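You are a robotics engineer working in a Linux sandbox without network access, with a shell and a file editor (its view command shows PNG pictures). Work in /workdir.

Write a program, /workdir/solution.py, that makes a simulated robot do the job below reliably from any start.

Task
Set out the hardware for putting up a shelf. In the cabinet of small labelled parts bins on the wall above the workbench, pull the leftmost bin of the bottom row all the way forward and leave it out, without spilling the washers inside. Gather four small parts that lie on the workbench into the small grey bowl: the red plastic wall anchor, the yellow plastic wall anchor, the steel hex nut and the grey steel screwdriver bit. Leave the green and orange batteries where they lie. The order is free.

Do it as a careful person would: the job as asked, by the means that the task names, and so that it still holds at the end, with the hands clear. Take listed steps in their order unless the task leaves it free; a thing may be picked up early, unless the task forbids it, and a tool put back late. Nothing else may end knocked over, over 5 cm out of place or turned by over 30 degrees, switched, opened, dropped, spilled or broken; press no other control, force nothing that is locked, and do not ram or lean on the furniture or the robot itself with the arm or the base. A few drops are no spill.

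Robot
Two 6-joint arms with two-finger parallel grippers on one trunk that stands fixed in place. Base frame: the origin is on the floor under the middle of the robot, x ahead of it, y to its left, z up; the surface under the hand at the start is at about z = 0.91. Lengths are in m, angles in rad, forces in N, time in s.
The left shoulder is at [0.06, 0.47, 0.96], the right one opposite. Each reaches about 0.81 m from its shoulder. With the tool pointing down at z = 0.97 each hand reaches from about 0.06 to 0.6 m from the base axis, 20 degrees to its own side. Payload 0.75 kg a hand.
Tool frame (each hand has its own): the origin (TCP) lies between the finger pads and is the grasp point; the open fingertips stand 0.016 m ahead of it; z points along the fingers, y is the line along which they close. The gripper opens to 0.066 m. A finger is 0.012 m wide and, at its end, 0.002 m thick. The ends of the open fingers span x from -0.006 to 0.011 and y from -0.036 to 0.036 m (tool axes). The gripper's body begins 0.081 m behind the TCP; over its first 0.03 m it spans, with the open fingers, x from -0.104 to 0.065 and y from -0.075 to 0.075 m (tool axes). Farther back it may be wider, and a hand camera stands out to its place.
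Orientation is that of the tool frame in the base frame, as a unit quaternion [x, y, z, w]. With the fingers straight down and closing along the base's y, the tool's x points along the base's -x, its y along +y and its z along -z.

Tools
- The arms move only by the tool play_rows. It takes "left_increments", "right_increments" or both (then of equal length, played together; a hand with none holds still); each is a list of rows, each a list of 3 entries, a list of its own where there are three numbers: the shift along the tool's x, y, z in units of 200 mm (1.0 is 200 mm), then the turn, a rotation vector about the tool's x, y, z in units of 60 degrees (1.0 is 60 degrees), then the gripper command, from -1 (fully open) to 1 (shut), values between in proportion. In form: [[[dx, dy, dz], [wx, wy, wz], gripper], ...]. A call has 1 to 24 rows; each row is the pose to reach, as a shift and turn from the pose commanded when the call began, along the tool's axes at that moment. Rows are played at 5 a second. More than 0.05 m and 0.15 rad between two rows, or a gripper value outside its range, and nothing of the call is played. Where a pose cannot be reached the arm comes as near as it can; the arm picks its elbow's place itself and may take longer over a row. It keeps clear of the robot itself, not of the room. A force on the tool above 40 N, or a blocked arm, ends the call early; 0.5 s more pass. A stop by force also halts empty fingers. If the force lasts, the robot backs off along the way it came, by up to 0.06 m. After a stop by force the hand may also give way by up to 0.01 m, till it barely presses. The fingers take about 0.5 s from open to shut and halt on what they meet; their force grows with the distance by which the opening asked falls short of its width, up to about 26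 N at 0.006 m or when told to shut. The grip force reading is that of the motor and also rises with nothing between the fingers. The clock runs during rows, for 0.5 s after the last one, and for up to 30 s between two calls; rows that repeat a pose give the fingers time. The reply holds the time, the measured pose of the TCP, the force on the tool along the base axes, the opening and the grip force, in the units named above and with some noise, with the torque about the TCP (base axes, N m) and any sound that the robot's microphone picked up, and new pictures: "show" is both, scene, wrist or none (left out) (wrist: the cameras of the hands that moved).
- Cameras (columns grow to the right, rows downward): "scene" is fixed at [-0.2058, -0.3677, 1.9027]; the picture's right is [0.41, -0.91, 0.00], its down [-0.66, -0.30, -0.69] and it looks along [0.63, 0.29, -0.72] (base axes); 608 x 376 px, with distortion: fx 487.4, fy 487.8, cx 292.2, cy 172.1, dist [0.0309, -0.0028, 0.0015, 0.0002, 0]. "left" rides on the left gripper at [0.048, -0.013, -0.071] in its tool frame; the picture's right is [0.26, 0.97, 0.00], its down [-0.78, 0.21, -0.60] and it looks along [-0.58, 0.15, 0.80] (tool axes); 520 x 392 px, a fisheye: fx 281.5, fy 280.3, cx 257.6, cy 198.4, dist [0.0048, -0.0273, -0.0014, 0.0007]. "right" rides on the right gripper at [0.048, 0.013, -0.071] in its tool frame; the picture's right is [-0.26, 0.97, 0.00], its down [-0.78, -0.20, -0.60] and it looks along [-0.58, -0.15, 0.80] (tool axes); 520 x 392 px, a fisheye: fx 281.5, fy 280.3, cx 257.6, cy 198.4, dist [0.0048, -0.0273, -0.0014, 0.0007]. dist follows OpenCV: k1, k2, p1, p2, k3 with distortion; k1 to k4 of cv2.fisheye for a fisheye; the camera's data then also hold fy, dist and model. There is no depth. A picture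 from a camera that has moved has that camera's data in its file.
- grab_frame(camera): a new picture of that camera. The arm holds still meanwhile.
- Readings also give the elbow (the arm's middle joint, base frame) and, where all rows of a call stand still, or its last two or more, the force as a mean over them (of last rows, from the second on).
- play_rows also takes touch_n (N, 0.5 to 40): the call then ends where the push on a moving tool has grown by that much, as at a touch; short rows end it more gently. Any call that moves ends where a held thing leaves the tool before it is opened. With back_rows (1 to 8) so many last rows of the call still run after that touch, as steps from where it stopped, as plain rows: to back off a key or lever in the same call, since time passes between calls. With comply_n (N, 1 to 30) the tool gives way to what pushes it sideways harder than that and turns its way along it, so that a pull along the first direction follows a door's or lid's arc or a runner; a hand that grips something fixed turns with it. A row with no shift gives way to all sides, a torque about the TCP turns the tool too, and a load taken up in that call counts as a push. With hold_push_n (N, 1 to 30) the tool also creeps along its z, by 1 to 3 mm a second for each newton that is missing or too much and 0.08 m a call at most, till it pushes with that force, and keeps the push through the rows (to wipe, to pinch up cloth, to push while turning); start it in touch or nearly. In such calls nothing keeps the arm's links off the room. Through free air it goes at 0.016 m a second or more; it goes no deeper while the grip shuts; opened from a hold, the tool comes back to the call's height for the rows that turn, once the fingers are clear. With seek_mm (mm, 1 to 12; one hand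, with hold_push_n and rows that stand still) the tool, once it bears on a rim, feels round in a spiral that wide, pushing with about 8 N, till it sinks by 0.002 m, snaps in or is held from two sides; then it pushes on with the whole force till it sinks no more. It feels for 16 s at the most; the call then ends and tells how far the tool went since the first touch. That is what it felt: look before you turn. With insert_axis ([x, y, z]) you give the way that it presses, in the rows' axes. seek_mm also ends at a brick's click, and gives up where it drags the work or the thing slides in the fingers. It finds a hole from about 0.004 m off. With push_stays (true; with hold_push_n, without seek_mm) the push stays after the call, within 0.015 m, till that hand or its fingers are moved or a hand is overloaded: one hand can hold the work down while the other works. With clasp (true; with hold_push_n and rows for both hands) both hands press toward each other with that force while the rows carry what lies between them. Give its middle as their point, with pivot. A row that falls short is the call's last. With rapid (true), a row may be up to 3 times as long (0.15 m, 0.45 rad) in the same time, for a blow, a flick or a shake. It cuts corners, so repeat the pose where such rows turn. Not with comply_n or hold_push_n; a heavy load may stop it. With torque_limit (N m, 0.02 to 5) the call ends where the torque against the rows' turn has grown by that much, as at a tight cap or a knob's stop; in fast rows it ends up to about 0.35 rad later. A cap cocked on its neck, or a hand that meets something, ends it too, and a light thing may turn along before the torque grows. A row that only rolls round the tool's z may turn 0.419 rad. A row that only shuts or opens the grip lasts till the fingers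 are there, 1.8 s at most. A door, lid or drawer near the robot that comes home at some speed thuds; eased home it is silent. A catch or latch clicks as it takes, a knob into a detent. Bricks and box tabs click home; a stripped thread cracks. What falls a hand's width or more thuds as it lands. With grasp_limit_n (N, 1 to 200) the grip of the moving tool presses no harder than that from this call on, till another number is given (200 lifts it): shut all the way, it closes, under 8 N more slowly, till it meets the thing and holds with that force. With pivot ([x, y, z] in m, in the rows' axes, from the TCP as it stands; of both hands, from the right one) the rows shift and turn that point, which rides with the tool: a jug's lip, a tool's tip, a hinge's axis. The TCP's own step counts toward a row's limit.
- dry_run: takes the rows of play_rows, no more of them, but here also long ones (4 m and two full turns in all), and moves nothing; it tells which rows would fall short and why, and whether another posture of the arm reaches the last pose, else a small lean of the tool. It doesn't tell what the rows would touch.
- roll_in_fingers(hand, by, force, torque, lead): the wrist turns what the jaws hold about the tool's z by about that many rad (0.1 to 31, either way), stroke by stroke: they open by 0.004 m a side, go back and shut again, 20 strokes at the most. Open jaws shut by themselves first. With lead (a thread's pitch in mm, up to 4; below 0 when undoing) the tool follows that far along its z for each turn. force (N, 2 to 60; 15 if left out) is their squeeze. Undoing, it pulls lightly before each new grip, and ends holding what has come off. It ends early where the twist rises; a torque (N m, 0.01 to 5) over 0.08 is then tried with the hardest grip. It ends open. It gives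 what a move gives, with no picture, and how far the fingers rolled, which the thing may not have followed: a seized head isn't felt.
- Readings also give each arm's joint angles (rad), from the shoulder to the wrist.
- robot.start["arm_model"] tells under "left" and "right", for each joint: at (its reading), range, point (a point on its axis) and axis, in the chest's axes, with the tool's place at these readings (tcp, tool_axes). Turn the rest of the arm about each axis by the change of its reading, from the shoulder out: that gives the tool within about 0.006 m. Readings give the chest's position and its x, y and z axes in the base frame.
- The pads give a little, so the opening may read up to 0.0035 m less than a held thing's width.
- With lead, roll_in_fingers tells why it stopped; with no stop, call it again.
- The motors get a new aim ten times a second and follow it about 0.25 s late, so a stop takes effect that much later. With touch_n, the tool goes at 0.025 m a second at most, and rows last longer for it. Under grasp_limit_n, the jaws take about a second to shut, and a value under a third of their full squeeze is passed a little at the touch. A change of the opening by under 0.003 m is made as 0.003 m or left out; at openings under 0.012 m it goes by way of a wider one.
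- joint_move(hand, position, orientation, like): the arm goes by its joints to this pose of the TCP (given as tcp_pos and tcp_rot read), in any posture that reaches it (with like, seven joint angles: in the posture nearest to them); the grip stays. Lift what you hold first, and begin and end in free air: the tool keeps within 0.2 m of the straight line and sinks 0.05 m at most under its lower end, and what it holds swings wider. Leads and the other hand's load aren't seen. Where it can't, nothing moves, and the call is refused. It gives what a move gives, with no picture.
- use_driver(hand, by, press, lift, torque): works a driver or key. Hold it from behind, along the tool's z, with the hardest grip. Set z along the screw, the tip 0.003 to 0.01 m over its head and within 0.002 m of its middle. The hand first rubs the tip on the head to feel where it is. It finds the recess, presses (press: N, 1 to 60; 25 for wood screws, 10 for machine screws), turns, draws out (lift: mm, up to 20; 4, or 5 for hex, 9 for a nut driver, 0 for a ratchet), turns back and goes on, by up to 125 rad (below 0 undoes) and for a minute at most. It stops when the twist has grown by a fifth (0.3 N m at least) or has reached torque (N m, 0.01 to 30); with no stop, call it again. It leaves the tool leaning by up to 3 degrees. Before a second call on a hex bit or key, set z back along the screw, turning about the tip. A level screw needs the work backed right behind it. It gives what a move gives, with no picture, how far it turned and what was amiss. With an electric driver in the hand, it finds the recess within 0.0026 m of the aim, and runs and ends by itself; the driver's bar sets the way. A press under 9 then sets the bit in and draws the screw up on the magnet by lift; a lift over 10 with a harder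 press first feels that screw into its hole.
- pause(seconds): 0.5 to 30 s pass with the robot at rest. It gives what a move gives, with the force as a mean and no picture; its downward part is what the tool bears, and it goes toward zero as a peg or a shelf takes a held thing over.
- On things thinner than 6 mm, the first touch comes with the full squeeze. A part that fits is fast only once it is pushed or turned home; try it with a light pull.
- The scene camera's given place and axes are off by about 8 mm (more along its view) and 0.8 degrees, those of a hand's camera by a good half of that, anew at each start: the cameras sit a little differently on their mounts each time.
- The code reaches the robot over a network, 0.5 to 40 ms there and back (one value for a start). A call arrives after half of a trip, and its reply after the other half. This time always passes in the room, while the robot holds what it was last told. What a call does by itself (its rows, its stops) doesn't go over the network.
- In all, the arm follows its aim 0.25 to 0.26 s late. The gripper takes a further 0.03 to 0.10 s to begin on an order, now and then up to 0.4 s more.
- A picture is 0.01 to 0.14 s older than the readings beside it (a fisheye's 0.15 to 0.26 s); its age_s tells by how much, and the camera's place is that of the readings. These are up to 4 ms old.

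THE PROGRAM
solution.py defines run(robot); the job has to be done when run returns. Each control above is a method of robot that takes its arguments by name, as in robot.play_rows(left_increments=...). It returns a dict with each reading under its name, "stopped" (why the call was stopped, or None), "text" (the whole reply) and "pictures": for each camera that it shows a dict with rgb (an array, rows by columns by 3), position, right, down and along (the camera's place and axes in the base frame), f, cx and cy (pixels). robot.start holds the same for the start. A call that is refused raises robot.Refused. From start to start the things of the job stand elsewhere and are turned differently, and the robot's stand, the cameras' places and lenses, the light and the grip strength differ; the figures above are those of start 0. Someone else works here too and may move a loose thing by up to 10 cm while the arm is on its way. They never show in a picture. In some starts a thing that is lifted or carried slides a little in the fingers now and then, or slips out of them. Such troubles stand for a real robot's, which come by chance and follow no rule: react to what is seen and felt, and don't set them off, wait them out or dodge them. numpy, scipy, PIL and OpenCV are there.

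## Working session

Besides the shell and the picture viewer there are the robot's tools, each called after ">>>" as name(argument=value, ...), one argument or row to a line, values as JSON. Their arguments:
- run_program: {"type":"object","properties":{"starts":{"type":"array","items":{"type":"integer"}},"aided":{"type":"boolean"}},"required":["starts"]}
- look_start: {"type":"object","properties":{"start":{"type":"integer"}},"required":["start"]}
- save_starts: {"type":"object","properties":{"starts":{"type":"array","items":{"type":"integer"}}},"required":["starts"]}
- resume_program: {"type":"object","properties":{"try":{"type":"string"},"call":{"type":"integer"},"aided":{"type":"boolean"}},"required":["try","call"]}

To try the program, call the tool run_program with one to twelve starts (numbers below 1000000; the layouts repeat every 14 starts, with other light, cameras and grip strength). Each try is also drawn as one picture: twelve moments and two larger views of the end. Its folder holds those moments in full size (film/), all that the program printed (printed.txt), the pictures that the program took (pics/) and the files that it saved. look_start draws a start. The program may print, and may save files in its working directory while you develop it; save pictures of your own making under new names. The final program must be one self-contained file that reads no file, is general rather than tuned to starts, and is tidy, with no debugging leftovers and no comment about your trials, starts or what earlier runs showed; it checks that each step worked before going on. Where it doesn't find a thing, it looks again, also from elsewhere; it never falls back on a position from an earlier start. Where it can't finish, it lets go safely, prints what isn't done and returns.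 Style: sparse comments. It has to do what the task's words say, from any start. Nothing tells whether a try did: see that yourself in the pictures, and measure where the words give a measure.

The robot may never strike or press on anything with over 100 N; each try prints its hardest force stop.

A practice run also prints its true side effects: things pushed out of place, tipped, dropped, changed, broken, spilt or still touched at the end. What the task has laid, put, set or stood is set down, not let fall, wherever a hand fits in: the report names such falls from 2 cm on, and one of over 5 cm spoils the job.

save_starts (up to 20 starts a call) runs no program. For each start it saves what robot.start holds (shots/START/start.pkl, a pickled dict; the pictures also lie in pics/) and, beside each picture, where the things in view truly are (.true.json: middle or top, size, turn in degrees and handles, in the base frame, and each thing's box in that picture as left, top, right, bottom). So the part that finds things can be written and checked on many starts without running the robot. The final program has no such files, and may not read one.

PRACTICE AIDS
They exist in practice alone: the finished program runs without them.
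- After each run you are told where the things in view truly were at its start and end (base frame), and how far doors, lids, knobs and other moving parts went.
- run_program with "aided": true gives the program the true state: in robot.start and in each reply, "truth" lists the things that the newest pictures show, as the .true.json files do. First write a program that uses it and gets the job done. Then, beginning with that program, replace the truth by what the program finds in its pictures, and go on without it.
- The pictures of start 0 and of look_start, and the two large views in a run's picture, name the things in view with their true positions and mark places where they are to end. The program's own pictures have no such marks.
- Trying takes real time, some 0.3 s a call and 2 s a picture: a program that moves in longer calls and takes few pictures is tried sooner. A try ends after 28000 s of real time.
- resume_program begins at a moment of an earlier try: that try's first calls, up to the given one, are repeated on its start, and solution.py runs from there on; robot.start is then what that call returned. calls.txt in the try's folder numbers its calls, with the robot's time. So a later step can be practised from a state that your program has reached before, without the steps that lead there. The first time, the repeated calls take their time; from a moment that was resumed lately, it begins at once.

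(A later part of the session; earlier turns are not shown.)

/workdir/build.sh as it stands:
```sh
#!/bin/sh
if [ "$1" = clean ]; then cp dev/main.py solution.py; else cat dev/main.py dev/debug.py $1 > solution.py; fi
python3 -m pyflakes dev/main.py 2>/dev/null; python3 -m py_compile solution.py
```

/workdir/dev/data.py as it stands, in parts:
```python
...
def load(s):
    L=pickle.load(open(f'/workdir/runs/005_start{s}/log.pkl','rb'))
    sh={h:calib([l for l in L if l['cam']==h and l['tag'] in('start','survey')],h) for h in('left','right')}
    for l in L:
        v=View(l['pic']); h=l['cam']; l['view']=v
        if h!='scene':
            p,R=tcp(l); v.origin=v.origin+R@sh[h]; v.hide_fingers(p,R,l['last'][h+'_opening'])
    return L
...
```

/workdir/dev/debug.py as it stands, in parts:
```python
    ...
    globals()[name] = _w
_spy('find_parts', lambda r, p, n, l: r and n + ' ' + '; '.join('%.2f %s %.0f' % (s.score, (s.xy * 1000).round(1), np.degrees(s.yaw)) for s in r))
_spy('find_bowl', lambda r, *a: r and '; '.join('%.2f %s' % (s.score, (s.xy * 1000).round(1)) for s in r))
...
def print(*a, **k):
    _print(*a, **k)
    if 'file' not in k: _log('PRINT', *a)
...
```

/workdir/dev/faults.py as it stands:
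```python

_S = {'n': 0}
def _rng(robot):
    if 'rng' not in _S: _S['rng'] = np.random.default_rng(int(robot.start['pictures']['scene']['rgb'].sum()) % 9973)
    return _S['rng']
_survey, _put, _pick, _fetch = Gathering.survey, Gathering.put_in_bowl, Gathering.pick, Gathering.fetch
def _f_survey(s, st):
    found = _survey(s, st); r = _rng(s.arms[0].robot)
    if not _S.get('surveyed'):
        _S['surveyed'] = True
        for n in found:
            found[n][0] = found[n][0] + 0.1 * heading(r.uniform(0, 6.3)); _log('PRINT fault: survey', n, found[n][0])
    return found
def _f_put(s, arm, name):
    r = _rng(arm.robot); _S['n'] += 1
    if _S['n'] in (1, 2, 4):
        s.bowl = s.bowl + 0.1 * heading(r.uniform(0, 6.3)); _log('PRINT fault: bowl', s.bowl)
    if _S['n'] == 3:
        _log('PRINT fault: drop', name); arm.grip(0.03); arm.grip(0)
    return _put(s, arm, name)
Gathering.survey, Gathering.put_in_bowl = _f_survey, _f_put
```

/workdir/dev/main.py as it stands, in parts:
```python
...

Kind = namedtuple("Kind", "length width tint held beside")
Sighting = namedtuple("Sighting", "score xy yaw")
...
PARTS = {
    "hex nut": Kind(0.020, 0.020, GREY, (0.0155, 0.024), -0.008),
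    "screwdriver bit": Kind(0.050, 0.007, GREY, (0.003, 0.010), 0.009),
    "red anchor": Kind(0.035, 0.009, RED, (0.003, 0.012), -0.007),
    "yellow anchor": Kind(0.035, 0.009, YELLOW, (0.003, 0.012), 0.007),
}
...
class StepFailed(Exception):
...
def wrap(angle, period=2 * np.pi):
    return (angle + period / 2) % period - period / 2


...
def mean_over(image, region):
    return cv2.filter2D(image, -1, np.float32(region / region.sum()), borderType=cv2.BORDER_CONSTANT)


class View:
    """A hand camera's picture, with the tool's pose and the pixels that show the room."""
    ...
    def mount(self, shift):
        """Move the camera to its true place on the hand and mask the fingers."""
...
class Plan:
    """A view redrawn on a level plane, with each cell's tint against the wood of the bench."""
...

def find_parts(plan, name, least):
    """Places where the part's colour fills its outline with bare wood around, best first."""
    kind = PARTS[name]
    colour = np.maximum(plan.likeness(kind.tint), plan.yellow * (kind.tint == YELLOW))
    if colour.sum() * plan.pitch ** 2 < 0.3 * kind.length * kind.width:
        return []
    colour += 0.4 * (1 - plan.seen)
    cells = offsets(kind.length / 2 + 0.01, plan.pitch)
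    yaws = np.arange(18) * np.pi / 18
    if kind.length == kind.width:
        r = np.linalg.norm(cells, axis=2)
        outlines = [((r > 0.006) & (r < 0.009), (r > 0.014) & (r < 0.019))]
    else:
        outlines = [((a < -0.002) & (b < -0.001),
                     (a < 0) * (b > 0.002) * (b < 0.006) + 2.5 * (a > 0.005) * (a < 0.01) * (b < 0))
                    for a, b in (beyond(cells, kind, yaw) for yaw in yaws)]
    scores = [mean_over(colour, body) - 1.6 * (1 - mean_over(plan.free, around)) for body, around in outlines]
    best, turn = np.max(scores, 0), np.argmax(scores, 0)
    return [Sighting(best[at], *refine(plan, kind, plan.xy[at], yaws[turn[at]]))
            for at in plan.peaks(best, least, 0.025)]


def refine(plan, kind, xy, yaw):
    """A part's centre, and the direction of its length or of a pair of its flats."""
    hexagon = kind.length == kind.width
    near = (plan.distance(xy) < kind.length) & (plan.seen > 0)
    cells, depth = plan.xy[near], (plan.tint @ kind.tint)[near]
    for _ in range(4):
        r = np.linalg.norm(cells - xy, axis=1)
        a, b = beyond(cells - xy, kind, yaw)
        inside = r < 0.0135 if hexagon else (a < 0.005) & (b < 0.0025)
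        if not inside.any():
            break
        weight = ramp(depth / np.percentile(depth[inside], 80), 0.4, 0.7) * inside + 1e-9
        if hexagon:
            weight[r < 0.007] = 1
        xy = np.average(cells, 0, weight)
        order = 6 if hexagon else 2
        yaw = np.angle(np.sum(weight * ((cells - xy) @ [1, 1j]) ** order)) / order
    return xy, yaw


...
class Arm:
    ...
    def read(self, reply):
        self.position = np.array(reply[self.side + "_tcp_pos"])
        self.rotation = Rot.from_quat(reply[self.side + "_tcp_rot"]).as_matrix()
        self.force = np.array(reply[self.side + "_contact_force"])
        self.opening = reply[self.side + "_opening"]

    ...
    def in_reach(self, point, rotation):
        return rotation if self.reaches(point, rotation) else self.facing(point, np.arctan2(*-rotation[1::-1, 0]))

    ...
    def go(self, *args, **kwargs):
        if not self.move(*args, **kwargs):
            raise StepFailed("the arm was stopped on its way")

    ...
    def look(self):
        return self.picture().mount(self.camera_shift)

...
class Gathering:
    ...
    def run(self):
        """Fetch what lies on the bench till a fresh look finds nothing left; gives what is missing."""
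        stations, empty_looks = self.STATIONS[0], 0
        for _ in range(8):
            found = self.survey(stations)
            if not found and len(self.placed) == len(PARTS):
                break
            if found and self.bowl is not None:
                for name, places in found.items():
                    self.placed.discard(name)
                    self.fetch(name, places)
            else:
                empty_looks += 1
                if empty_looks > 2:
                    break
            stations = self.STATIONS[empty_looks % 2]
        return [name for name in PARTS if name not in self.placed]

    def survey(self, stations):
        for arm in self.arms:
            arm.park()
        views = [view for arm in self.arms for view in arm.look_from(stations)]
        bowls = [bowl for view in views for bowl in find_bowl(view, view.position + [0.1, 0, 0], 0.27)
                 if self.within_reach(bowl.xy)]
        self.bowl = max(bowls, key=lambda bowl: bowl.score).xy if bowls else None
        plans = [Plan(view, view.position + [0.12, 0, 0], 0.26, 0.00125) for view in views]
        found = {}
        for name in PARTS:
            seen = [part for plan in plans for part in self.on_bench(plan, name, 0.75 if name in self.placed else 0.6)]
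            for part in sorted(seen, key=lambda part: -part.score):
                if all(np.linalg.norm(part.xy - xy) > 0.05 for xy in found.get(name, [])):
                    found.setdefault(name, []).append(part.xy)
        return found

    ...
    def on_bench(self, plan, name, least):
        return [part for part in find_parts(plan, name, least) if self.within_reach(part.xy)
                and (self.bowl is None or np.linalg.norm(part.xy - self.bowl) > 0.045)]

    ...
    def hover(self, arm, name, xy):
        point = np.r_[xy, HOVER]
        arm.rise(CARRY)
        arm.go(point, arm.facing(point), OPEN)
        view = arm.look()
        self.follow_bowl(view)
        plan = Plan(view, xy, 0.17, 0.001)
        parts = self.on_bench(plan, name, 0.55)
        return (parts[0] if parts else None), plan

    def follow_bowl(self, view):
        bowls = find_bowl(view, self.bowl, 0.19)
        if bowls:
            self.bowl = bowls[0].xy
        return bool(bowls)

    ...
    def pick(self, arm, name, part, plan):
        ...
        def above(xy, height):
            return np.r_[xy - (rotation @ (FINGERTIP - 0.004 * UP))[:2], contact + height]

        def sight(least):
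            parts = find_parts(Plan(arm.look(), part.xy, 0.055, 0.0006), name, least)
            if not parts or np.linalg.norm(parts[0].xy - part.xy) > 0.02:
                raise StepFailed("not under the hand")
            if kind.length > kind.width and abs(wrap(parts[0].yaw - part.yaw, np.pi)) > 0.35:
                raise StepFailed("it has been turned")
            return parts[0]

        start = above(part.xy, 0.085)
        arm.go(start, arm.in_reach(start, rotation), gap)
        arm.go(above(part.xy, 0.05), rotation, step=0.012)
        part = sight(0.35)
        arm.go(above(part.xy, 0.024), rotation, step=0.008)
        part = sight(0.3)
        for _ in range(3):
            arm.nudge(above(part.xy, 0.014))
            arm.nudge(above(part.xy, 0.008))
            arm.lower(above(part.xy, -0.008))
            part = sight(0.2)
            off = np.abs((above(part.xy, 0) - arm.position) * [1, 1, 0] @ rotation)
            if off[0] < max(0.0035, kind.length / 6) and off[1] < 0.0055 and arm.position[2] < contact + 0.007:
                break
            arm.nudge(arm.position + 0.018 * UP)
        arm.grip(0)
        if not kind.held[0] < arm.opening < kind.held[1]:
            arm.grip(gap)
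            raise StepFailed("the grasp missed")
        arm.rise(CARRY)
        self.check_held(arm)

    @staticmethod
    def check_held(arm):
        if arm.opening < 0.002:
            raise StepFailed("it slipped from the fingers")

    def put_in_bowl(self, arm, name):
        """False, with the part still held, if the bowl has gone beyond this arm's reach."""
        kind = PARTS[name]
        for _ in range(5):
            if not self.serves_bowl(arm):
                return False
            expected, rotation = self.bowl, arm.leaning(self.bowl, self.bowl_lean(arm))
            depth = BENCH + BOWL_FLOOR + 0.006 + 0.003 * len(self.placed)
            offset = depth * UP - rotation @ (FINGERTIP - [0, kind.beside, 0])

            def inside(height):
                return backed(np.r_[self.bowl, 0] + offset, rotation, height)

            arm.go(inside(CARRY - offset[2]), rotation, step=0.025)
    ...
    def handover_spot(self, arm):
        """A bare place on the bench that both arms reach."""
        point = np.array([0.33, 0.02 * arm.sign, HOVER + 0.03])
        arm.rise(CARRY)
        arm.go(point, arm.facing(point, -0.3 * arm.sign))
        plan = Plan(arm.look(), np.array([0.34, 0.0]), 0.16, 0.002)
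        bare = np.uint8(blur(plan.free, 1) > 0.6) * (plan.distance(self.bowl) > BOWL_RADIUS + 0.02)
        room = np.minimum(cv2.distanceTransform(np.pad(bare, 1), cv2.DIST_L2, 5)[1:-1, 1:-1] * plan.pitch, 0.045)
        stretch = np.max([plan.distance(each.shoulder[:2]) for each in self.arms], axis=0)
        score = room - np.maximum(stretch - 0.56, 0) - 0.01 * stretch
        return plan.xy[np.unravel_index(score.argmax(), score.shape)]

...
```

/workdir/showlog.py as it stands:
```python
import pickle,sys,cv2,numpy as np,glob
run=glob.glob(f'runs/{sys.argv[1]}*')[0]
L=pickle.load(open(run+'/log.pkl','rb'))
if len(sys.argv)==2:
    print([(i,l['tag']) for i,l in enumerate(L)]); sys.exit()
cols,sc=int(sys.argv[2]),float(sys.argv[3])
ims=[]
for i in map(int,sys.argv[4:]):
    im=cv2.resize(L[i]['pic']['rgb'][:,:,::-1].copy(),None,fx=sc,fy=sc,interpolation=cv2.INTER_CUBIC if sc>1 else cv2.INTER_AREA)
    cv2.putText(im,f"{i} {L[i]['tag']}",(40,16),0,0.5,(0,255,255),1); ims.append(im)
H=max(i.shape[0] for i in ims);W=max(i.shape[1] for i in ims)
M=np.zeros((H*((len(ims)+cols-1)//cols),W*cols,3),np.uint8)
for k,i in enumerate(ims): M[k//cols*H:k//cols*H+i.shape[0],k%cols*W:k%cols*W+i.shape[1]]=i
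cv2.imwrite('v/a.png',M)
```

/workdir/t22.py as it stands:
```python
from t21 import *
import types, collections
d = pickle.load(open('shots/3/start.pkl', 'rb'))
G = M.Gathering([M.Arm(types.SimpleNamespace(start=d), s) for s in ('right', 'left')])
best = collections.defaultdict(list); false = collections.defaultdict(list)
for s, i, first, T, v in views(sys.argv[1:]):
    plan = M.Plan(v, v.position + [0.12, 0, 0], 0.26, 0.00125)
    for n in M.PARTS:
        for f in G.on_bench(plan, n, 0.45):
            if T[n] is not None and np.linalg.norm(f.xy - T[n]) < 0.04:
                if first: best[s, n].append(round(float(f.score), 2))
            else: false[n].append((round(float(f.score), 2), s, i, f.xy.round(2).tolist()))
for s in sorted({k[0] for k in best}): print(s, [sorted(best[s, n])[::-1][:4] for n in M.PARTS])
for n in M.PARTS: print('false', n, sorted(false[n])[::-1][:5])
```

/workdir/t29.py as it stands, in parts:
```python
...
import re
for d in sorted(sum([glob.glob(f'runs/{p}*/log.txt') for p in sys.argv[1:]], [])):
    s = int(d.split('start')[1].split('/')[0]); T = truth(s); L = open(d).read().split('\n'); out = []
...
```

```bash
cd /workdir && cat t20.py; python3 showlog.py 013_start129 3 0.8 27 28 29 30 22 23; awk '/red anchor: it slipped/{f=1} f' runs/013_start131/log.txt | grep -v "fit_edges\|lower<" | cut -c1-130 | sed -n 1,75p | grep -n "bowl\|SET\|set_down\|pick" | head -50
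```

```text
import pickle, sys, numpy as np, cv2
sys.path.insert(0, 'dev')
import main as M
from PIL import Image
run, name, x, y = sys.argv[1], sys.argv[2], float(sys.argv[3]), float(sys.argv[4])
P = pickle.load(open(f'runs/{run}/log.pkl', 'rb')); rows = []
for i in map(int, sys.argv[5:]):
    p = P[i]; v = M.View(p['pic'], *p['pose']).mount([q['shift'] for q in P if q['cam'] == p['cam']][-1])
    plan = M.Plan(v, v.position + [0.12, 0, 0], 0.26, 0.00125)
    c = np.unravel_index(plan.distance([x, y]).argmin(), plan.seen.shape); sl = np.s_[max(c[0] - 40, 0):c[0] + 40, max(c[1] - 40, 0):c[1] + 40]
    rgb = v.sample(np.dstack([plan.xy, np.full(plan.seen.shape, 0.914)]))[0]
    g = lambda a: np.dstack([a] * 3) * 255
    rows.append(np.vstack([cv2.resize(np.clip(a[sl], 0, 255).astype(np.uint8), (200, 200)) for a in (rgb, g(plan.likeness(M.PARTS[name].tint)), g(plan.free))]))
    k = plan.likeness(M.PARTS[name].tint)[sl] > 0.5
    print(i, [(round(float(s.score), 2), s.xy.round(3).tolist()) for s in M.find_parts(plan, name, 0.3) if np.linalg.norm(s.xy - [x, y]) < 0.05], np.median(plan.tint[sl][k], 0).round(2) if k.any() else '')
Image.fromarray(np.hstack(rows)).save('v/a.png')
6:    find_bowl 0.82 [366.6 -41.8]
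12:124 l pick<fetch t172 [ 410.9  208.5 1005.5] e [ 2.5 -0.4 -5.5] L [ 1 -1  1] lean 0 d503 F [-17   0  -7] 0.0246 
13:125 l pick<fetch t174 [409.2 208.5 977.3] e [ 0.8 -0.4  1.3] L [-1 -1 -1] lean 0 d488 F [2 0 7] 0.0246 
14:126 PIC 29 sight<pick 
16:127 l pick<fetch t176 [404.4 221.3 952.6] e [-0.5  0.3  2.6] L [ 1  1 -1] lean 1 d465 F [18 -2  7] 0.0246 
17:128 PIC 30 sight<pick 
19:129 l pick<fetch t178 [403.1 220.3 942. ] e [0.2 0.7 2. ] L [-1  0 -1] lean 1 d458 F [6 1 7] 0.0246 
20:130 l pick<fetch t179 [403.2 219.2 934.2] e [ 0.3 -0.4  0.2] L [-1  0 -1] lean 2 d452 F [ 7 -1  8] 0.0246 
21:138 PIC 31 sight<pick 
23:139 l grip<pick t186 [403.3 218.  926.4] e [-0.2 -1.7 -0.1] L [-1  0  1] lean 3 d446 F [-5  0 -1] 0.0066 
24:140 l rise<pick t188 [ 402.1  218.  1008.8] e [-1.2  0.  -6.2] L [-1  1  1] lean 3 d484 F [  0   0 -10] 0.0066 
25:PRINT fault: bowl [ 0.4133 -0.1303]
26:141 l handover_spot<set_down t192 [ 331.7   18.  1077.2] e [ 1.7 -2.  -2.8] L [-1 -1  1] lean 15 d570 F [-28   1  -7] 0.0066 
27:142 PIC 32 handover_spot<set_down 
28:143 l set_down<fetch t194 [ 317.9   26.5 1011.8] e [ 0.4  0.4 -3.2] L [-1 -1 -1] lean 2 d565 F [-4  1  1] 0.0066 
29:144 l set_down<fetch t196 [314.4  27.6 953.1] e [-3.1  1.5  3.1] L [-1 -1 -1] lean 0 d546 F [5 0 7] 0.0066 
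30:145 l set_down<fetch t198 [317.   26.5 942.6] e [-0.5  0.4  4.6] L [ 1  0 -1] lean 1 d540 F [15 -1 13] 0.0066 
31:155 l grip<set_down t206 [319.8  24.3 932.6] e [ 1.  -0.4 -1.3] L [1 0 1] lean 3 d535 F [-7  0  0] 0.0207 
32:156 l rise<set_down t208 [ 320.1   24.7 1003.9] e [  0.3   0.4 -11.1] L [ 1 -1  1] lean 2 d564 F [-27   0  -6] 0.0207 
37:    find_bowl 0.53 [374.9 -55.5]
39:161 r pick<fetch t224 [ 325.1   18.4 1010.8] e [-0.3  1.7 -2.8] L [-1 -1 -1] lean 13 d568 F [-12   1   0] 0.0257 
40:162 r pick<fetch t226 [324.3  17.5 981. ] e [-1.1  0.8  2.4] L [ 1 -1  1] lean 20 d581 F [-31   0  -5] 0.0257 
41:163 PIC 34 sight<pick 
43:164 r pick<fetch t228 [324.5  21.2 950.1] e [-1.2 -1.2 -2.5] L [ 1 -1 -1] lean 21 d577 F [ 7 -1  7] 0.0257 
44:165 PIC 35 sight<pick 
46:166 r pick<fetch t229 [324.3  24.6 945.6] e [ 0.6 -0.2  3. ] L [ 1  0 -1] lean 21 d576 F [17  0  5] 0.0257 
47:167 r pick<fetch t230 [323.7  25.1 938.7] e [-0.   0.3  2.1] L [ 1  0 -1] lean 21 d573 F [17 -1  6] 0.0257 
48:179 PIC 36 sight<pick 
50:180 r grip<pick t240 [324.   26.4 927. ] e [ 0.   1.4 -0.1] L [1 0 1] lean 21 d568 F [-7  0  0] 0.0074 
51:181 r rise<pick t243 [ 325.1   25.2 1009.1] e [ 1.1 -1.2 -5.9] L [-1  1  1] lean 14 d567 F [13  0 -3] 0.0074 
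52:182 r put_in_bowl<_f_put t246 [ 372.1  -46.5 1012.6] e [ 0.3  1.6 -2.4] L [-1 -1  1] lean 0 d583 F [-11   1   0] 0.0074 
53:183 PIC 37 put_in_bowl<_f_put 
54:    find_bowl 0.53 [376.9 -53.7]
55:184 r put_in_bowl<_f_put t248 [372.7 -47.4 996.1] e [-1.  -1.2  1.1] L [-1  1 -1] lean 0 d577 F [35  0  4] 0.0074 
56:185 PIC 38 put_in_bowl<_f_put 
57:    find_bowl 0.50 [375.7 -53.5]
58:186 r put_in_bowl<_f_put t250 [373.2 -46.3 968.7] e [ 0.7 -0.3  3.7] L [ 1  1 -1] lean 0 d566 F [28 -1  5] 0.0074 
59:187 r put_in_bowl<_f_put t251 [373.1 -46.7 953.8] e [ 0.6 -0.7  0.8] L [ 1  0 -1] lean 0 d560 F [-6 -1 -1] 0.0074 
60:194 r grip<put_in_bowl t257 [373.2 -46.4 943.9] e [ 0.7 -0.5 -0.4] L [-1  0 -1] lean 1 d556 F [3 1 5] 0.0195 
61:195 r put_in_bowl<_f_put t259 [ 374.   -44.2 1006.9] e [ 0.8  2.2 -8.1] L [-1 -1  1] lean 0 d583 F [-31   0  -6] 0.0195 
```

View /workdir/v/a.png

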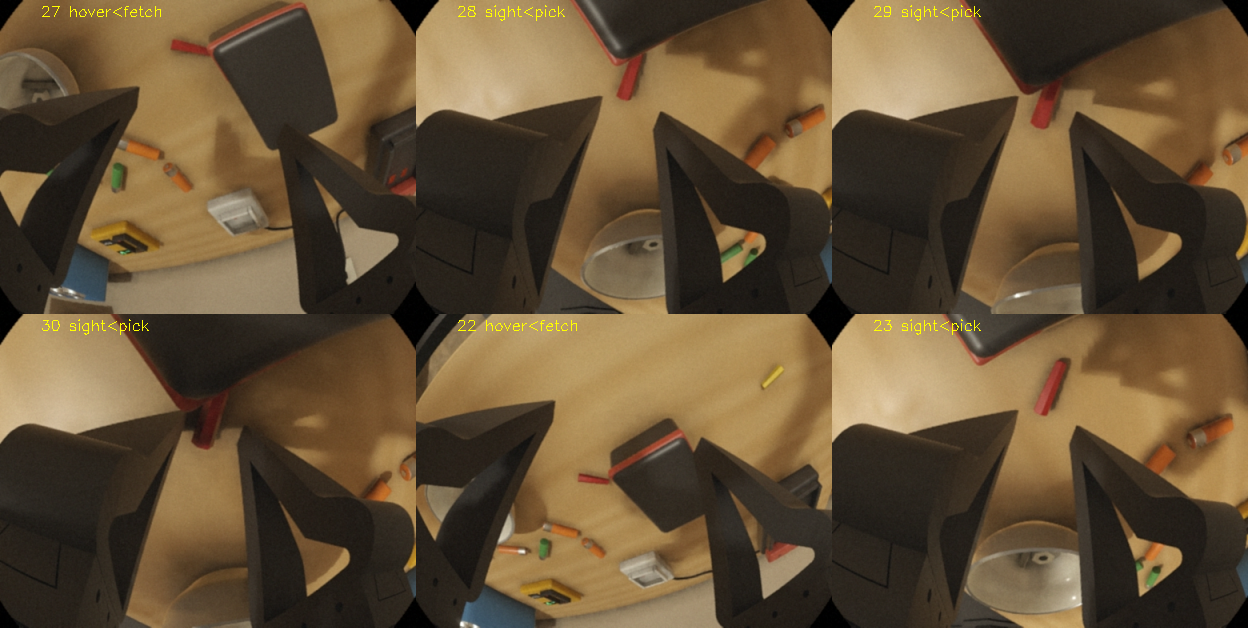

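```bash
cd /workdir && python3 - <<'E'
s=open('dev/main.py').read()
def rep(a,b,n=1):
    global s
    assert s.count(a)>=1, a
    assert n==0 or s.count(a)==n, (a, s.count(a))
    s=s.replace(a,b)
rep('def find_parts(plan, name, least):','def find_parts(plan, name, least, alone=1.6):')
rep('- 1.6 * (1 - mean_over(plan.free','- alone * (1 - mean_over(plan.free')
open('dev/main.py','w').write(s)
E
sed -i 's/lambda r, p, n, l: r and n/lambda r, p, n, *l: r and n/' dev/debug.py
sed -i 's/G.on_bench(plan, n, 0.45)/G.on_bench(plan, n, 0.3)/' t22.py
cat > t31.py <<'E'
from t21 import *
import re, collections
R = collections.defaultdict(list)
for d in sorted(sum([glob.glob(f'runs/{p}*/log.txt') for p in sys.argv[1:]], [])):
    P = pickle.load(open(d.replace('txt', 'pkl'), 'rb')); last = None; k = 0; n = 0
    for l in open(d):
        m = re.match(r'\s+find_parts (\w+ \w+) (\S+) \[\s*(\S+)\s+(\S+?)\s*\]', l)
        if m: last = m[1], np.array([float(m[3]), float(m[4])]) / 1000
        m = re.match(r'\d+ PIC (\d+) (\w+)', l)
        if m and m[2] == 'hover': k = 0
        if m and m[2] == 'sight':
            n += 1
            if n > 24: break
            p = P[int(m[1])]; v = M.View(p['pic'], *p['pose']).mount(p['shift']); plan = M.Plan(v, last[1], 0.055, 0.0006)
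            a, b = ([f for f in M.find_parts(plan, last[0], 0.1, w) if np.linalg.norm(f.xy - last[1]) < 0.02] for w in (1.6, 0.7))
            R[last[0], min(k, 2)].append((round(float(b[0].score), 2) if b else 0, round(float(a[0].score), 2) if a else 0, round(1000 * np.linalg.norm(a[0].xy - b[0].xy), 1) if a and b else -1, d[5:17], int(m[1]))); k += 1
for k in sorted(R): print(k, len(R[k]), sorted(R[k])[:2], 'maxshift', max(r[2] for r in R[k]))
E
export OMP_NUM_THREADS=1; python3 t22.py 011 012 > v/o1.txt 2>&1 & python3 t31.py 011 012 013; wait; cat v/o1.txt | sed 's/np.float64//g'
```

```text
('hex nut', 0) 19 [(1.0, 1.0, np.float64(0.0), '011_start100', 9), (1.0, 1.0, np.float64(0.0), '011_start103', 9)] maxshift 0.0
('hex nut', 1) 19 [(0.98, 0.96, np.float64(0.0), '011_start103', 10), (0.99, 0.97, np.float64(0.0), '011_start103', 14)] maxshift 0.0
('hex nut', 2) 19 [(0.88, 0.74, np.float64(0.0), '012_start122', 11), (0.89, 0.75, np.float64(0.0), '011_start107', 11)] maxshift 0.0
('red anchor', 0) 21 [(0.66, 0.44, np.float64(0.0), '013_start129', 58), (0.68, 0.43, np.float64(0.0), '013_start129', 35)] maxshift 0.0
('red anchor', 1) 20 [(0.56, 0.28, np.float64(0.0), '013_start129', 33), (0.57, 0.31, np.float64(0.0), '013_start129', 29)] maxshift 0.0
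('red anchor', 2) 19 [(0.28, 0, -1, '013_start129', 37), (0.38, 0, -1, '013_start129', 30)] maxshift 0.0
('screwdriver bit', 0) 17 [(0.88, 0.72, np.float64(0.0), '013_start129', 16), (0.9, 0.88, np.float64(0.0), '012_start113', 15)] maxshift 0.0
('screwdriver bit', 1) 17 [(0.88, 0.72, np.float64(0.0), '013_start129', 17), (0.93, 0.83, np.float64(0.0), '012_start115', 16)] maxshift 0.0
('screwdriver bit', 2) 17 [(0.77, 0.47, np.float64(0.0), '013_start129', 18), (0.84, 0.65, np.float64(0.0), '012_start124', 17)] maxshift 0.0
('yellow anchor', 0) 23 [(0.74, 0.43, np.float64(0.0), '013_start129', 44), (0.94, 0.91, np.float64(0.0), '011_start107', 27)] maxshift 0.0
('yellow anchor', 1) 23 [(0.72, 0.39, np.float64(0.0), '013_start129', 45), (0.94, 0.91, np.float64(0.0), '011_start107', 28)] maxshift 0.0
('yellow anchor', 2) 23 [(0.6, 0.3, np.float64(0.0), '013_start129', 46), (0.69, 0.52, np.float64(0.0), '013_start129', 41)] maxshift 0.0
98 [[0.96, 0.4, 0.32], [0.98, 0.98, 0.61, 0.6], [0.88, 0.85, 0.82, 0.78], [1.0, 0.99, 0.98, 0.64]]
100 [[0.97, 0.83, 0.78], [0.98, 0.96, 0.92, 0.6], [0.94, 0.94, 0.93, 0.92], [0.95, 0.94, 0.59]]
103 [[1.0, 0.99, 0.96, 0.92], [0.97, 0.97, 0.94, 0.89], [0.75, 0.7, 0.65, 0.61], [0.96, 0.96, 0.95, 0.46]]
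104 [[0.98, 0.97, 0.96], [0.77, 0.7, 0.51, 0.31], [0.91, 0.9], [0.96, 0.9, 0.44]]
107 [[1.0, 1.0, 0.98], [0.89, 0.76, 0.73, 0.33], [0.93, 0.91, 0.88, 0.88], [0.92, 0.92, 0.85, 0.82]]
111 [[0.99, 0.98, 0.96, 0.96], [0.97, 0.96, 0.83, 0.33], [0.97, 0.97, 0.7, 0.67], [0.98, 0.97, 0.88, 0.79]]
113 [[1.0, 1.0, 1.0, 0.99], [0.96, 0.96, 0.62, 0.36], [0.93, 0.9, 0.89, 0.83], [0.98, 0.97, 0.97, 0.97]]
115 [[1.0, 0.97, 0.94], [0.97, 0.93, 0.91, 0.8], [0.94, 0.71], [0.97, 0.5]]
116 [[0.99, 0.98, 0.32], [1.0, 0.99, 0.98, 0.36], [0.91, 0.72, 0.47], [0.99, 0.98, 0.92, 0.88]]
119 [[0.96, 0.96, 0.9, 0.68], [0.96, 0.95, 0.94, 0.93], [0.93, 0.92, 0.89, 0.87], [0.98, 0.91, 0.74]]
120 [[1.0, 1.0, 0.98], [0.98, 0.97, 0.97, 0.97], [0.94, 0.93, 0.87, 0.74], [1.0, 0.99, 0.97, 0.72]]
122 [[0.93, 0.88], [1.0, 0.99, 0.98, 0.77], [0.77, 0.66, 0.57], [0.99, 0.98, 0.93]]
123 [[0.95, 0.59], [0.97, 0.96, 0.91, 0.76], [0.97, 0.95, 0.94, 0.9], [0.97, 0.94, 0.76, 0.72]]
124 [[1.0, 1.0, 0.99, 0.56], [1.0, 0.99, 0.99, 0.98], [0.95, 0.91, 0.9, 0.88], [0.98, 0.51]]
false hex nut [(0.51, 123, 34, [0.54, -0.24]), (0.51, 123, 2, [0.54, -0.24]), (0.51, 116, 34, [0.52, -0.26]), (0.5, 116, 2, [0.52, -0.26]), (0.5, 107, 34, [0.51, -0.24])]
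false screwdriver bit [(0.62, 111, 41, [0.48, 0.37]), (0.61, 111, 41, [0.57, 0.37]), (0.61, 111, 41, [0.44, 0.37]), (0.61, 111, 4, [0.46, 0.37]), (0.61, 104, 41, [0.43, 0.39])]
false red anchor [(0.32, 122, 0, [0.35, -0.57]), (0.31, 122, 32, [0.36, -0.57])]
false yellow anchor [(0.96, 122, 7, [0.38, 0.28]), (0.47, 100, 51, [0.64, -0.17]), (0.46, 100, 52, [0.65, -0.26]), (0.45, 111, 2, [0.63, -0.36]), (0.44, 104, 39, [0.63, -0.35])]
```

```bash
cd /workdir && python3 - <<'E'
s=open('dev/main.py').read()
def rep(a,b,n=1):
    global s
    assert s.count(a)>=1, a
    assert n==0 or s.count(a)==n, (a, s.count(a))
    s=s.replace(a,b)
rep('"length width tint held beside"','"length width tint least held beside"')
rep('GREY, (0.0155','GREY, 0.6, (0.0155')
rep('GREY, (0.003','GREY, 0.6, (0.003')
rep('RED, (0.003','RED, 0.45, (0.003')
rep('YELLOW, (0.003','YELLOW, 0.55, (0.003')
rep('''        for name in PARTS:
            seen = [part for plan in plans for part in self.on_bench(plan, name, 0.75 if name in self.placed else 0.6)]
''','''        for name, kind in PARTS.items():
            least = 0.75 if name in self.placed else kind.least
            seen = [part for plan in plans for part in self.on_bench(plan, name, least)]
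''')
rep('self.on_bench(plan, name, 0.55)','self.on_bench(plan, name, PARTS[name].least - 0.05)')
rep('''        def sight(least):
            parts = find_parts(Plan(arm.look(), part.xy, 0.055, 0.0006), name, least)
            if not parts or np.linalg.norm(parts[0].xy - part.xy) > 0.02:
                raise StepFailed("not under the hand")
            if kind.length > kind.width and abs(wrap(parts[0].yaw - part.yaw, np.pi)) > 0.35:
                raise StepFailed("it has been turned")
            return parts[0]

        start = above(part.xy, 0.085)
        arm.go(start, arm.in_reach(start, rotation), gap)
        arm.go(above(part.xy, 0.05), rotation, step=0.012)
        part = sight(0.35)
        arm.go(above(part.xy, 0.024), rotation, step=0.008)
        part = sight(0.3)
''','''        start = above(part.xy, 0.085)
        arm.go(start, arm.in_reach(start, rotation), gap)
        for height, step in ((0.05, 0.012), (0.024, 0.008)):
            arm.go(above(part.xy, height), rotation, step=step)
            part = self.sight(arm, name, part)
            if part is None:
                raise StepFailed("it no longer lies under the hand")
''')
rep('''            part = sight(0.2)
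''','''            part = self.sight(arm, name, part) or part
''')
rep('''    @staticmethod
    def check_held(arm):''','''    @staticmethod
    def sight(arm, name, part):
        """The part from close by, if it still lies as it did."""
        hexagon = PARTS[name].length == PARTS[name].width
        for seen in find_parts(Plan(arm.look(), part.xy, 0.055, 0.0006), name, 0.35, alone=0.7):
            if np.linalg.norm(seen.xy - part.xy) < 0.02 and (hexagon or abs(wrap(seen.yaw - part.yaw, np.pi)) < 0.35):
                return seen
        return None

    @staticmethod
    def check_held(arm):''')
rep('''        plan = Plan(arm.look(), np.array([0.34, 0.0]), 0.16, 0.002)
''','''        view = arm.look()
        self.follow_bowl(view)
        plan = Plan(view, np.array([0.34, 0.0]), 0.16, 0.002)
''')
rep('for _ in range(8):\n            found','for _ in range(7):\n            found')
open('dev/main.py','w').write(s)
E
grep -n "kind.length == kind.width\|\.length ==" dev/main.py; sed -n '/def fetch/,/def bowl_lean/p' dev/main.py
```

```text
245:    if kind.length == kind.width:
260:    hexagon = kind.length == kind.width
615:        period = np.pi / 3 if kind.length == kind.width else np.pi
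674:        hexagon = PARTS[name].length == PARTS[name].width
    def fetch(self, name, places):
        xy = places.pop(0)
        for _ in range(5):
            arm, direct = self.choose_arm(xy)
            for other in self.arms:
                if other is not arm:
                    other.park()
            try:
                spot = None if direct else self.handover_spot(arm)
                part, plan = self.hover(arm, name, xy)
                if part is None:
                    if not places:
                        return
                    xy = places.pop(0)
                    continue
                xy = part.xy
                if self.choose_arm(xy) != (arm, direct) and np.linalg.norm(xy - plan.xy.mean((0, 1))) > 0.02:
                    continue
                self.pick(arm, name, part, plan)
                if direct and self.put_in_bowl(arm, name):
                    self.placed.add(name)
                    return
                xy = self.set_down(arm, spot)
            except StepFailed as trouble:
                print(f"{name}: {trouble}")
                xy = self.recover(arm, xy)

    def bowl_lean(self, arm):
```

```bash
cd /workdir && python3 - <<'E'
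s=open('dev/main.py').read()
def rep(a,b,n=1):
    global s
    assert s.count(a)>=1, a
    assert n==0 or s.count(a)==n, (a, s.count(a))
    s=s.replace(a,b)
rep('''Kind = namedtuple("Kind", "length width tint least held beside")
''','''# least: score that counts as seen; held: range of the opening on it; beside: its place off the bowl's middle.
Kind = namedtuple("Kind", "length width tint least held beside hexagon", defaults=[False])
''')
rep('(0.0155, 0.024), -0.008)','(0.0155, 0.024), -0.008, hexagon=True)')
rep('    hexagon = kind.length == kind.width\n','')
rep('if hexagon','if kind.hexagon',0)
rep('kind.length == kind.width','kind.hexagon',0)
rep('''        hexagon = PARTS[name].length == PARTS[name].width
''','')
rep('''            if np.linalg.norm(seen.xy - part.xy) < 0.02 and (hexagon or abs(wrap(seen.yaw - part.yaw, np.pi)) < 0.35):
''','''            turned = not PARTS[name].hexagon and abs(wrap(seen.yaw - part.yaw, np.pi)) > 0.35
            if np.linalg.norm(seen.xy - part.xy) < 0.02 and not turned:
''')
open('dev/main.py','w').write(s)
E
grep -n "hexagon" dev/main.py; ./build.sh dev/faults.py
```

```text
11:Kind = namedtuple("Kind", "length width tint least held beside hexagon", defaults=[False])
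21:    "hex nut": Kind(0.020, 0.020, GREY, 0.6, (0.0155, 0.024), -0.008, hexagon=True),
246:    if kind.hexagon:
266:        inside = r < 0.0135 if kind.hexagon else (a < 0.005) & (b < 0.0025)
270:        if kind.hexagon:
273:        order = 6 if kind.hexagon else 2
615:        period = np.pi / 3 if kind.hexagon else np.pi
675:            turned = not PARTS[name].hexagon and abs(wrap(seen.yaw - part.yaw, np.pi)) > 0.35
```

>>> run_program(
  starts=[129,132,135,139],
)

```text
start 129: the program ran to its end; ended at 354 s after 267 calls; force stops 0; side effects: none; picture: runs/014_start129/film.png
truly, at the start (base frame, m): grommets drawer middle [0.826, -0.424, 1.146], slid to 0.0 (shut 0.0, open 0.09); wall anchor middle [0.465, 0.106, 0.914], turned 135.0 degrees; small bowl middle [0.396, -0.022, 0.937], turned -1.0 degrees; wall anchor middle [0.445, 0.338, 0.914], turned 23.0 degrees; hex nut middle [0.379, -0.237, 0.914], turned 32.0 degrees; driver bit middle [0.274, -0.028, 0.914], turned 159.0 degrees; dehydrator dial middle [0.528, 0.63, 1.12], turned to 0.0 degrees (shut 0.0, open 120.0); empty can middle [0.635, -0.46, 0.975], turned 30.0 degrees; empty can middle [0.635, -0.37, 0.975], turned -110.0 degrees; spare drill battery middle [0.495, 0.18, 0.934], turned -85.0 degrees; AA battery middle [0.508, -0.181, 0.917], turned -16.0 degrees; recycling crate middle [0.68, -0.46, 0.97], turned -90.0 degrees; top drying tray middle [0.642, 0.73, 1.029], slid to 0.0 (shut 0.0, open 0.2)
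truly, at the end (base frame, m): grommets drawer middle [0.736, -0.424, 1.146], slid to 0.09 (shut 0.0, open 0.09); wall anchor middle [0.384, -0.024, 0.927], turned -44.0 degrees; small bowl middle [0.396, -0.022, 0.937], turned -1.0 degrees; wall anchor middle [0.395, -0.017, 0.928], turned 39.0 degrees; hex nut middle [0.402, -0.032, 0.921], turned 15.0 degrees; driver bit middle [0.391, -0.02, 0.92], turned 140.0 degrees; dehydrator dial middle [0.528, 0.63, 1.12], turned to 0.0 degrees (shut 0.0, open 120.0); empty can middle [0.635, -0.46, 0.975], turned 30.0 degrees; empty can middle [0.635, -0.37, 0.975], turned -110.0 degrees; flat washer middle [0.709, -0.424, 1.134], turned -180.0 degrees; spare drill battery middle [0.495, 0.18, 0.934], turned -85.0 degrees; AA battery middle [0.508, -0.181, 0.917], turned -16.0 degrees; recycling crate middle [0.68, -0.46, 0.97], turned -90.0 degrees; top drying tray middle [0.642, 0.73, 1.029], slid to 0.0 (shut 0.0, open 0.2); flat washer middle [0.739, -0.424, 1.134], turned 180.0 degrees
truly, parts that move: grommets drawer slides from 0 (shut) to 90 (open) mm: 0 at the start, 0 to 90 on the way, 90 at the end; dehydrator dial turns from 0 (shut) to 120 (open) degrees: 0 at the start, 0 to 0 on the way, 0 at the end; top drying tray slides from 0 (shut) to 200 (open) mm: 0 at the start, 0 to 0 on the way, 0 at the end; paint cupboard drawer slides from 0 (shut) to 420 (open) mm: 0 at the start, 0 to 0 on the way, 0 at the end; test key slides from 0 (shut) to 2 (open) mm: -0 at the start, -0 to -0 on the way, -0 at the end; workbench top drawer slides from 0 (shut) to 420 (open) mm: 0 at the start, 0 to 0 on the way, 0 at the end; left bracket screw head turns from 0 (shut) to 360 (open) degrees: 0 at the start, 0 to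 0 on the way, 0 at the end; left bracket screw slides from 0 (shut) to 16 (open) mm: 0 at the start, 0 to 0 on the way, 0 at the end
red anchor: it slipped from the fingers
Done: the four parts are in the bowl and the bin is out.

start 132: the program ran to its end; ended at 579 s after 407 calls; force stops 0; side effects: none; picture: runs/014_start132/film.png
truly, at the start (base frame, m): grommets drawer middle [0.826, -0.574, 1.146], slid to 0.0 (shut 0.0, open 0.09); wall anchor middle [0.402, 0.01, 0.914], turned -105.0 degrees; small bowl middle [0.364, -0.116, 0.937], turned -83.0 degrees; wall anchor middle [0.382, 0.101, 0.914], turned 137.0 degrees; hex nut middle [0.378, -0.43, 0.914], turned -85.0 degrees; driver bit middle [0.393, -0.218, 0.914], turned -99.0 degrees; dehydrator dial middle [0.528, 0.48, 1.12], turned to 0.0 degrees (shut 0.0, open 120.0); AA battery middle [0.508, -0.331, 0.917], turned -16.0 degrees; AA battery middle [0.471, -0.28, 0.917], turned -66.0 degrees; top drying tray middle [0.642, 0.58, 1.029], slid to 0.0 (shut 0.0, open 0.2); empty can middle [0.635, -0.52, 0.975], turned -110.0 degrees; AA battery middle [0.519, -0.241, 0.917], turned 147.0 degrees; empty can middle [0.635, -0.61, 0.975], turned 30.0 degrees; middle drying tray middle [0.642, 0.58, 0.967], slid to 0.0 (shut 0.0, open 0.2); food dehydrator middle [0.685, 0.58, 1.01], turned -90.0 degrees; bottom drying tray middle [0.642, 0.58, 0.905], slid to 0.0 (shut 0.0, open 0.2)
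truly, at the end (base frame, m): grommets drawer middle [0.736, -0.574, 1.146], slid to 0.09 (shut 0.0, open 0.09); wall anchor middle [0.377, -0.111, 0.926], turned 168.0 degrees; small bowl middle [0.364, -0.116, 0.937], turned -83.0 degrees; wall anchor middle [0.358, -0.114, 0.921], turned -40.0 degrees; hex nut middle [0.368, -0.128, 0.921], turned -11.0 degrees; driver bit middle [0.352, -0.111, 0.92], turned -40.0 degrees; dehydrator dial middle [0.528, 0.48, 1.12], turned to 0.0 degrees (shut 0.0, open 120.0); left bracket screw head middle [0.38, -0.75, 0.97], turned to 0.0 degrees (shut 0.0, open 360.0); AA battery middle [0.508, -0.331, 0.917], turned -16.0 degrees; left bracket screw middle [0.38, -0.75, 0.96], slid to 0.0 (shut 0.0, open 0.016); AA battery middle [0.471, -0.28, 0.917], turned -66.0 degrees; top drying tray middle [0.642, 0.58, 1.029], slid to 0.0 (shut 0.0, open 0.2); empty can middle [0.635, -0.52, 0.975], turned -110.0 degrees; AA battery middle [0.519, -0.241, 0.917], turned 147.0 degrees; middle bracket screw middle [0.38, -0.81, 0.96], slid to 0.0 (shut 0.0, open 0.016); middle drying tray middle [0.642, 0.58, 0.967], slid to 0.0 (shut 0.0, open 0.2)
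truly, parts that move: grommets drawer slides from 0 (shut) to 90 (open) mm: 0 at the start, 0 to 90 on the way, 90 at the end; dehydrator dial turns from 0 (shut) to 120 (open) degrees: 0 at the start, 0 to 0 on the way, 0 at the end; top drying tray slides from 0 (shut) to 200 (open) mm: 0 at the start, 0 to 0 on the way, 0 at the end; middle drying tray slides from 0 (shut) to 200 (open) mm: 0 at the start, 0 to 0 on the way, 0 at the end; bottom drying tray slides from 0 (shut) to 200 (open) mm: 0 at the start, 0 to 0 on the way, 0 at the end; left bracket screw head turns from 0 (shut) to 360 (open) degrees: 0 at the start, 0 to 0 on the way, 0 at the end; test key slides from 0 (shut) to 2 (open) mm: -0 at the start, -0 to -0 on the way, -0 at the end; workbench top drawer slides from 0 (shut) to 420 (open) mm: 0 at the start, 0 to 0 on the way, 0 at the end
red anchor: it slipped from the fingers
red anchor: the grasp missed
red anchor: the grasp missed
red anchor: the arm was stopped on its way
Not done: the red anchor is not known to be in the bowl.

start 135: the program ran to its end; ended at 365 s after 275 calls; force stops 0; side effects: none; picture: runs/014_start135/film.png
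truly, at the start (base frame, m): grommets drawer middle [0.826, -0.474, 1.146], slid to 0.0 (shut 0.0, open 0.09); wall anchor middle [0.279, 0.046, 0.914], turned -48.0 degrees; small bowl middle [0.386, -0.022, 0.937], turned -22.0 degrees; wall anchor middle [0.273, 0.236, 0.914], turned 48.0 degrees; hex nut middle [0.281, -0.345, 0.914], turned 122.0 degrees; driver bit middle [0.429, -0.267, 0.914], turned 53.0 degrees; dehydrator dial middle [0.528, 0.58, 1.12], turned to 0.0 degrees (shut 0.0, open 120.0); middle bracket screw head middle [0.38, -0.71, 0.97], turned to 0.0 degrees (shut 0.0, open 360.0); empty can middle [0.635, -0.51, 0.975], turned 30.0 degrees; empty can middle [0.635, -0.42, 0.975], turned -110.0 degrees; AA battery middle [0.508, -0.231, 0.917], turned -16.0 degrees; AA battery middle [0.471, -0.18, 0.917], turned -66.0 degrees; top drying tray middle [0.642, 0.68, 1.029], slid to 0.0 (shut 0.0, open 0.2); recycling crate middle [0.68, -0.51, 0.97], turned -90.0 degrees; middle drying tray middle [0.642, 0.68, 0.967], slid to 0.0 (shut 0.0, open 0.2)
truly, at the end (base frame, m): grommets drawer middle [0.736, -0.474, 1.146], slid to 0.09 (shut 0.0, open 0.09); wall anchor middle [0.38, -0.028, 0.928], turned -23.0 degrees; small bowl middle [0.386, -0.022, 0.937], turned -22.0 degrees; wall anchor middle [0.392, -0.017, 0.928], turned 32.0 degrees; hex nut middle [0.397, -0.034, 0.921], turned 142.0 degrees; driver bit middle [0.377, -0.018, 0.92], turned 142.0 degrees; dehydrator dial middle [0.528, 0.58, 1.12], turned to 0.0 degrees (shut 0.0, open 120.0); left bracket screw head middle [0.38, -0.65, 0.97], turned to 0.0 degrees (shut 0.0, open 360.0); middle bracket screw head middle [0.38, -0.71, 0.97], turned to 0.0 degrees (shut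 0.0, open 360.0); right bracket screw head middle [0.38, -0.77, 0.954], turned to 0.0 degrees (shut 0.0, open 360.0); empty can middle [0.635, -0.51, 0.975], turned 30.0 degrees; empty can middle [0.635, -0.42, 0.975], turned -110.0 degrees; AA battery middle [0.508, -0.231, 0.917], turned -16.0 degrees; top drying tray middle [0.642, 0.68, 1.029], slid to 0.0 (shut 0.0, open 0.2); AA battery middle [0.471, -0.18, 0.917], turned -66.0 degrees; middle drying tray middle [0.642, 0.68, 0.967], slid to 0.0 (shut 0.0, open 0.2)
truly, parts that move: grommets drawer slides from 0 (shut) to 90 (open) mm: 0 at the start, 0 to 90 on the way, 90 at the end; dehydrator dial turns from 0 (shut) to 120 (open) degrees: 0 at the start, 0 to 0 on the way, 0 at the end; middle bracket screw head turns from 0 (shut) to 360 (open) degrees: 0 at the start, 0 to 0 on the way, 0 at the end; top drying tray slides from 0 (shut) to 200 (open) mm: 0 at the start, 0 to 0 on the way, 0 at the end; middle drying tray slides from 0 (shut) to 200 (open) mm: 0 at the start, 0 to 0 on the way, 0 at the end; test key slides from 0 (shut) to 2 (open) mm: -0 at the start, -0 to -0 on the way, -0 at the end; left bracket screw head turns from 0 (shut) to 360 (open) degrees: 0 at the start, 0 to 0 on the way, 0 at the end; workbench top drawer slides from 0 (shut) to 420 (open) mm: 0 at the start, 0 to 0 on the way, 0 at the end
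red anchor: it slipped from the fingers
Done: the four parts are in the bowl and the bin is out.

start 139: the program ran to its end; ended at 491 s after 348 calls; force stops 0; side effects: hex nut is still touched; picture: runs/014_start139/film.png
truly, at the start (base frame, m): grommets drawer middle [0.826, -0.574, 1.146], slid to 0.0 (shut 0.0, open 0.09); wall anchor middle [0.372, -0.007, 0.914], turned -94.0 degrees; small bowl middle [0.376, -0.16, 0.937], turned 167.0 degrees; wall anchor middle [0.353, 0.219, 0.914], turned -55.0 degrees; hex nut middle [0.357, -0.287, 0.914], turned 117.0 degrees; driver bit middle [0.411, -0.269, 0.914], turned 138.0 degrees; dehydrator dial middle [0.528, 0.48, 1.12], turned to 0.0 degrees (shut 0.0, open 120.0); AA battery middle [0.508, -0.331, 0.917], turned -16.0 degrees; AA battery middle [0.471, -0.28, 0.917], turned -66.0 degrees; top drying tray middle [0.642, 0.58, 1.029], slid to 0.0 (shut 0.0, open 0.2); empty can middle [0.635, -0.52, 0.975], turned -110.0 degrees; AA battery middle [0.519, -0.241, 0.917], turned 147.0 degrees; middle drying tray middle [0.642, 0.58, 0.967], slid to 0.0 (shut 0.0, open 0.2); empty can middle [0.635, -0.61, 0.975], turned 30.0 degrees; food dehydrator middle [0.685, 0.58, 1.01], turned -90.0 degrees; bottom drying tray middle [0.642, 0.58, 0.905], slid to 0.0 (shut 0.0, open 0.2)
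truly, at the end (base frame, m): grommets drawer middle [0.736, -0.574, 1.146], slid to 0.09 (shut 0.0, open 0.09); wall anchor middle [0.378, -0.169, 0.921], turned -45.0 degrees; small bowl middle [0.376, -0.16, 0.937], turned 167.0 degrees; wall anchor middle [0.372, -0.16, 0.921], turned 49.0 degrees; hex nut middle [0.074, -0.341, 0.843], turned 128.0 degrees; driver bit middle [0.366, -0.156, 0.92], turned 170.0 degrees; dehydrator dial middle [0.528, 0.48, 1.12], turned to 0.0 degrees (shut 0.0, open 120.0); AA battery middle [0.508, -0.331, 0.917], turned -16.0 degrees; AA battery middle [0.471, -0.28, 0.917], turned -66.0 degrees; top drying tray middle [0.642, 0.58, 1.029], slid to 0.0 (shut 0.0, open 0.2); empty can middle [0.635, -0.52, 0.975], turned -110.0 degrees; AA battery middle [0.519, -0.241, 0.917], turned 147.0 degrees; middle drying tray middle [0.642, 0.58, 0.967], slid to 0.0 (shut 0.0, open 0.2); empty can middle [0.635, -0.61, 0.975], turned 30.0 degrees; food dehydrator middle [0.685, 0.58, 1.01], turned -90.0 degrees; bottom drying tray middle [0.642, 0.58, 0.905], slid to 0.0 (shut 0.0, open 0.2)
truly, parts that move: grommets drawer slides from 0 (shut) to 90 (open) mm: 0 at the start, 0 to 90 on the way, 90 at the end; dehydrator dial turns from 0 (shut) to 120 (open) degrees: 0 at the start, 0 to 0 on the way, 0 at the end; top drying tray slides from 0 (shut) to 200 (open) mm: 0 at the start, 0 to 0 on the way, 0 at the end; middle drying tray slides from 0 (shut) to 200 (open) mm: 0 at the start, 0 to 0 on the way, 0 at the end; bottom drying tray slides from 0 (shut) to 200 (open) mm: 0 at the start, 0 to 0 on the way, 0 at the end; left bracket screw head turns from 0 (shut) to 360 (open) degrees: 0 at the start, 0 to 0 on the way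, 0 at the end; workbench top drawer slides from 0 (shut) to 420 (open) mm: 0 at the start, 0 to 0 on the way, 0 at the end; test key slides from 0 (shut) to 2 (open) mm: -0 at the start, -0 to -0 on the way, -0 at the end
hex nut: the grasp missed
hex nut: the arm was stopped on its way
screwdriver bit: it slipped from the fingers
Not done: the hex nut is not known to be in the bowl.
```

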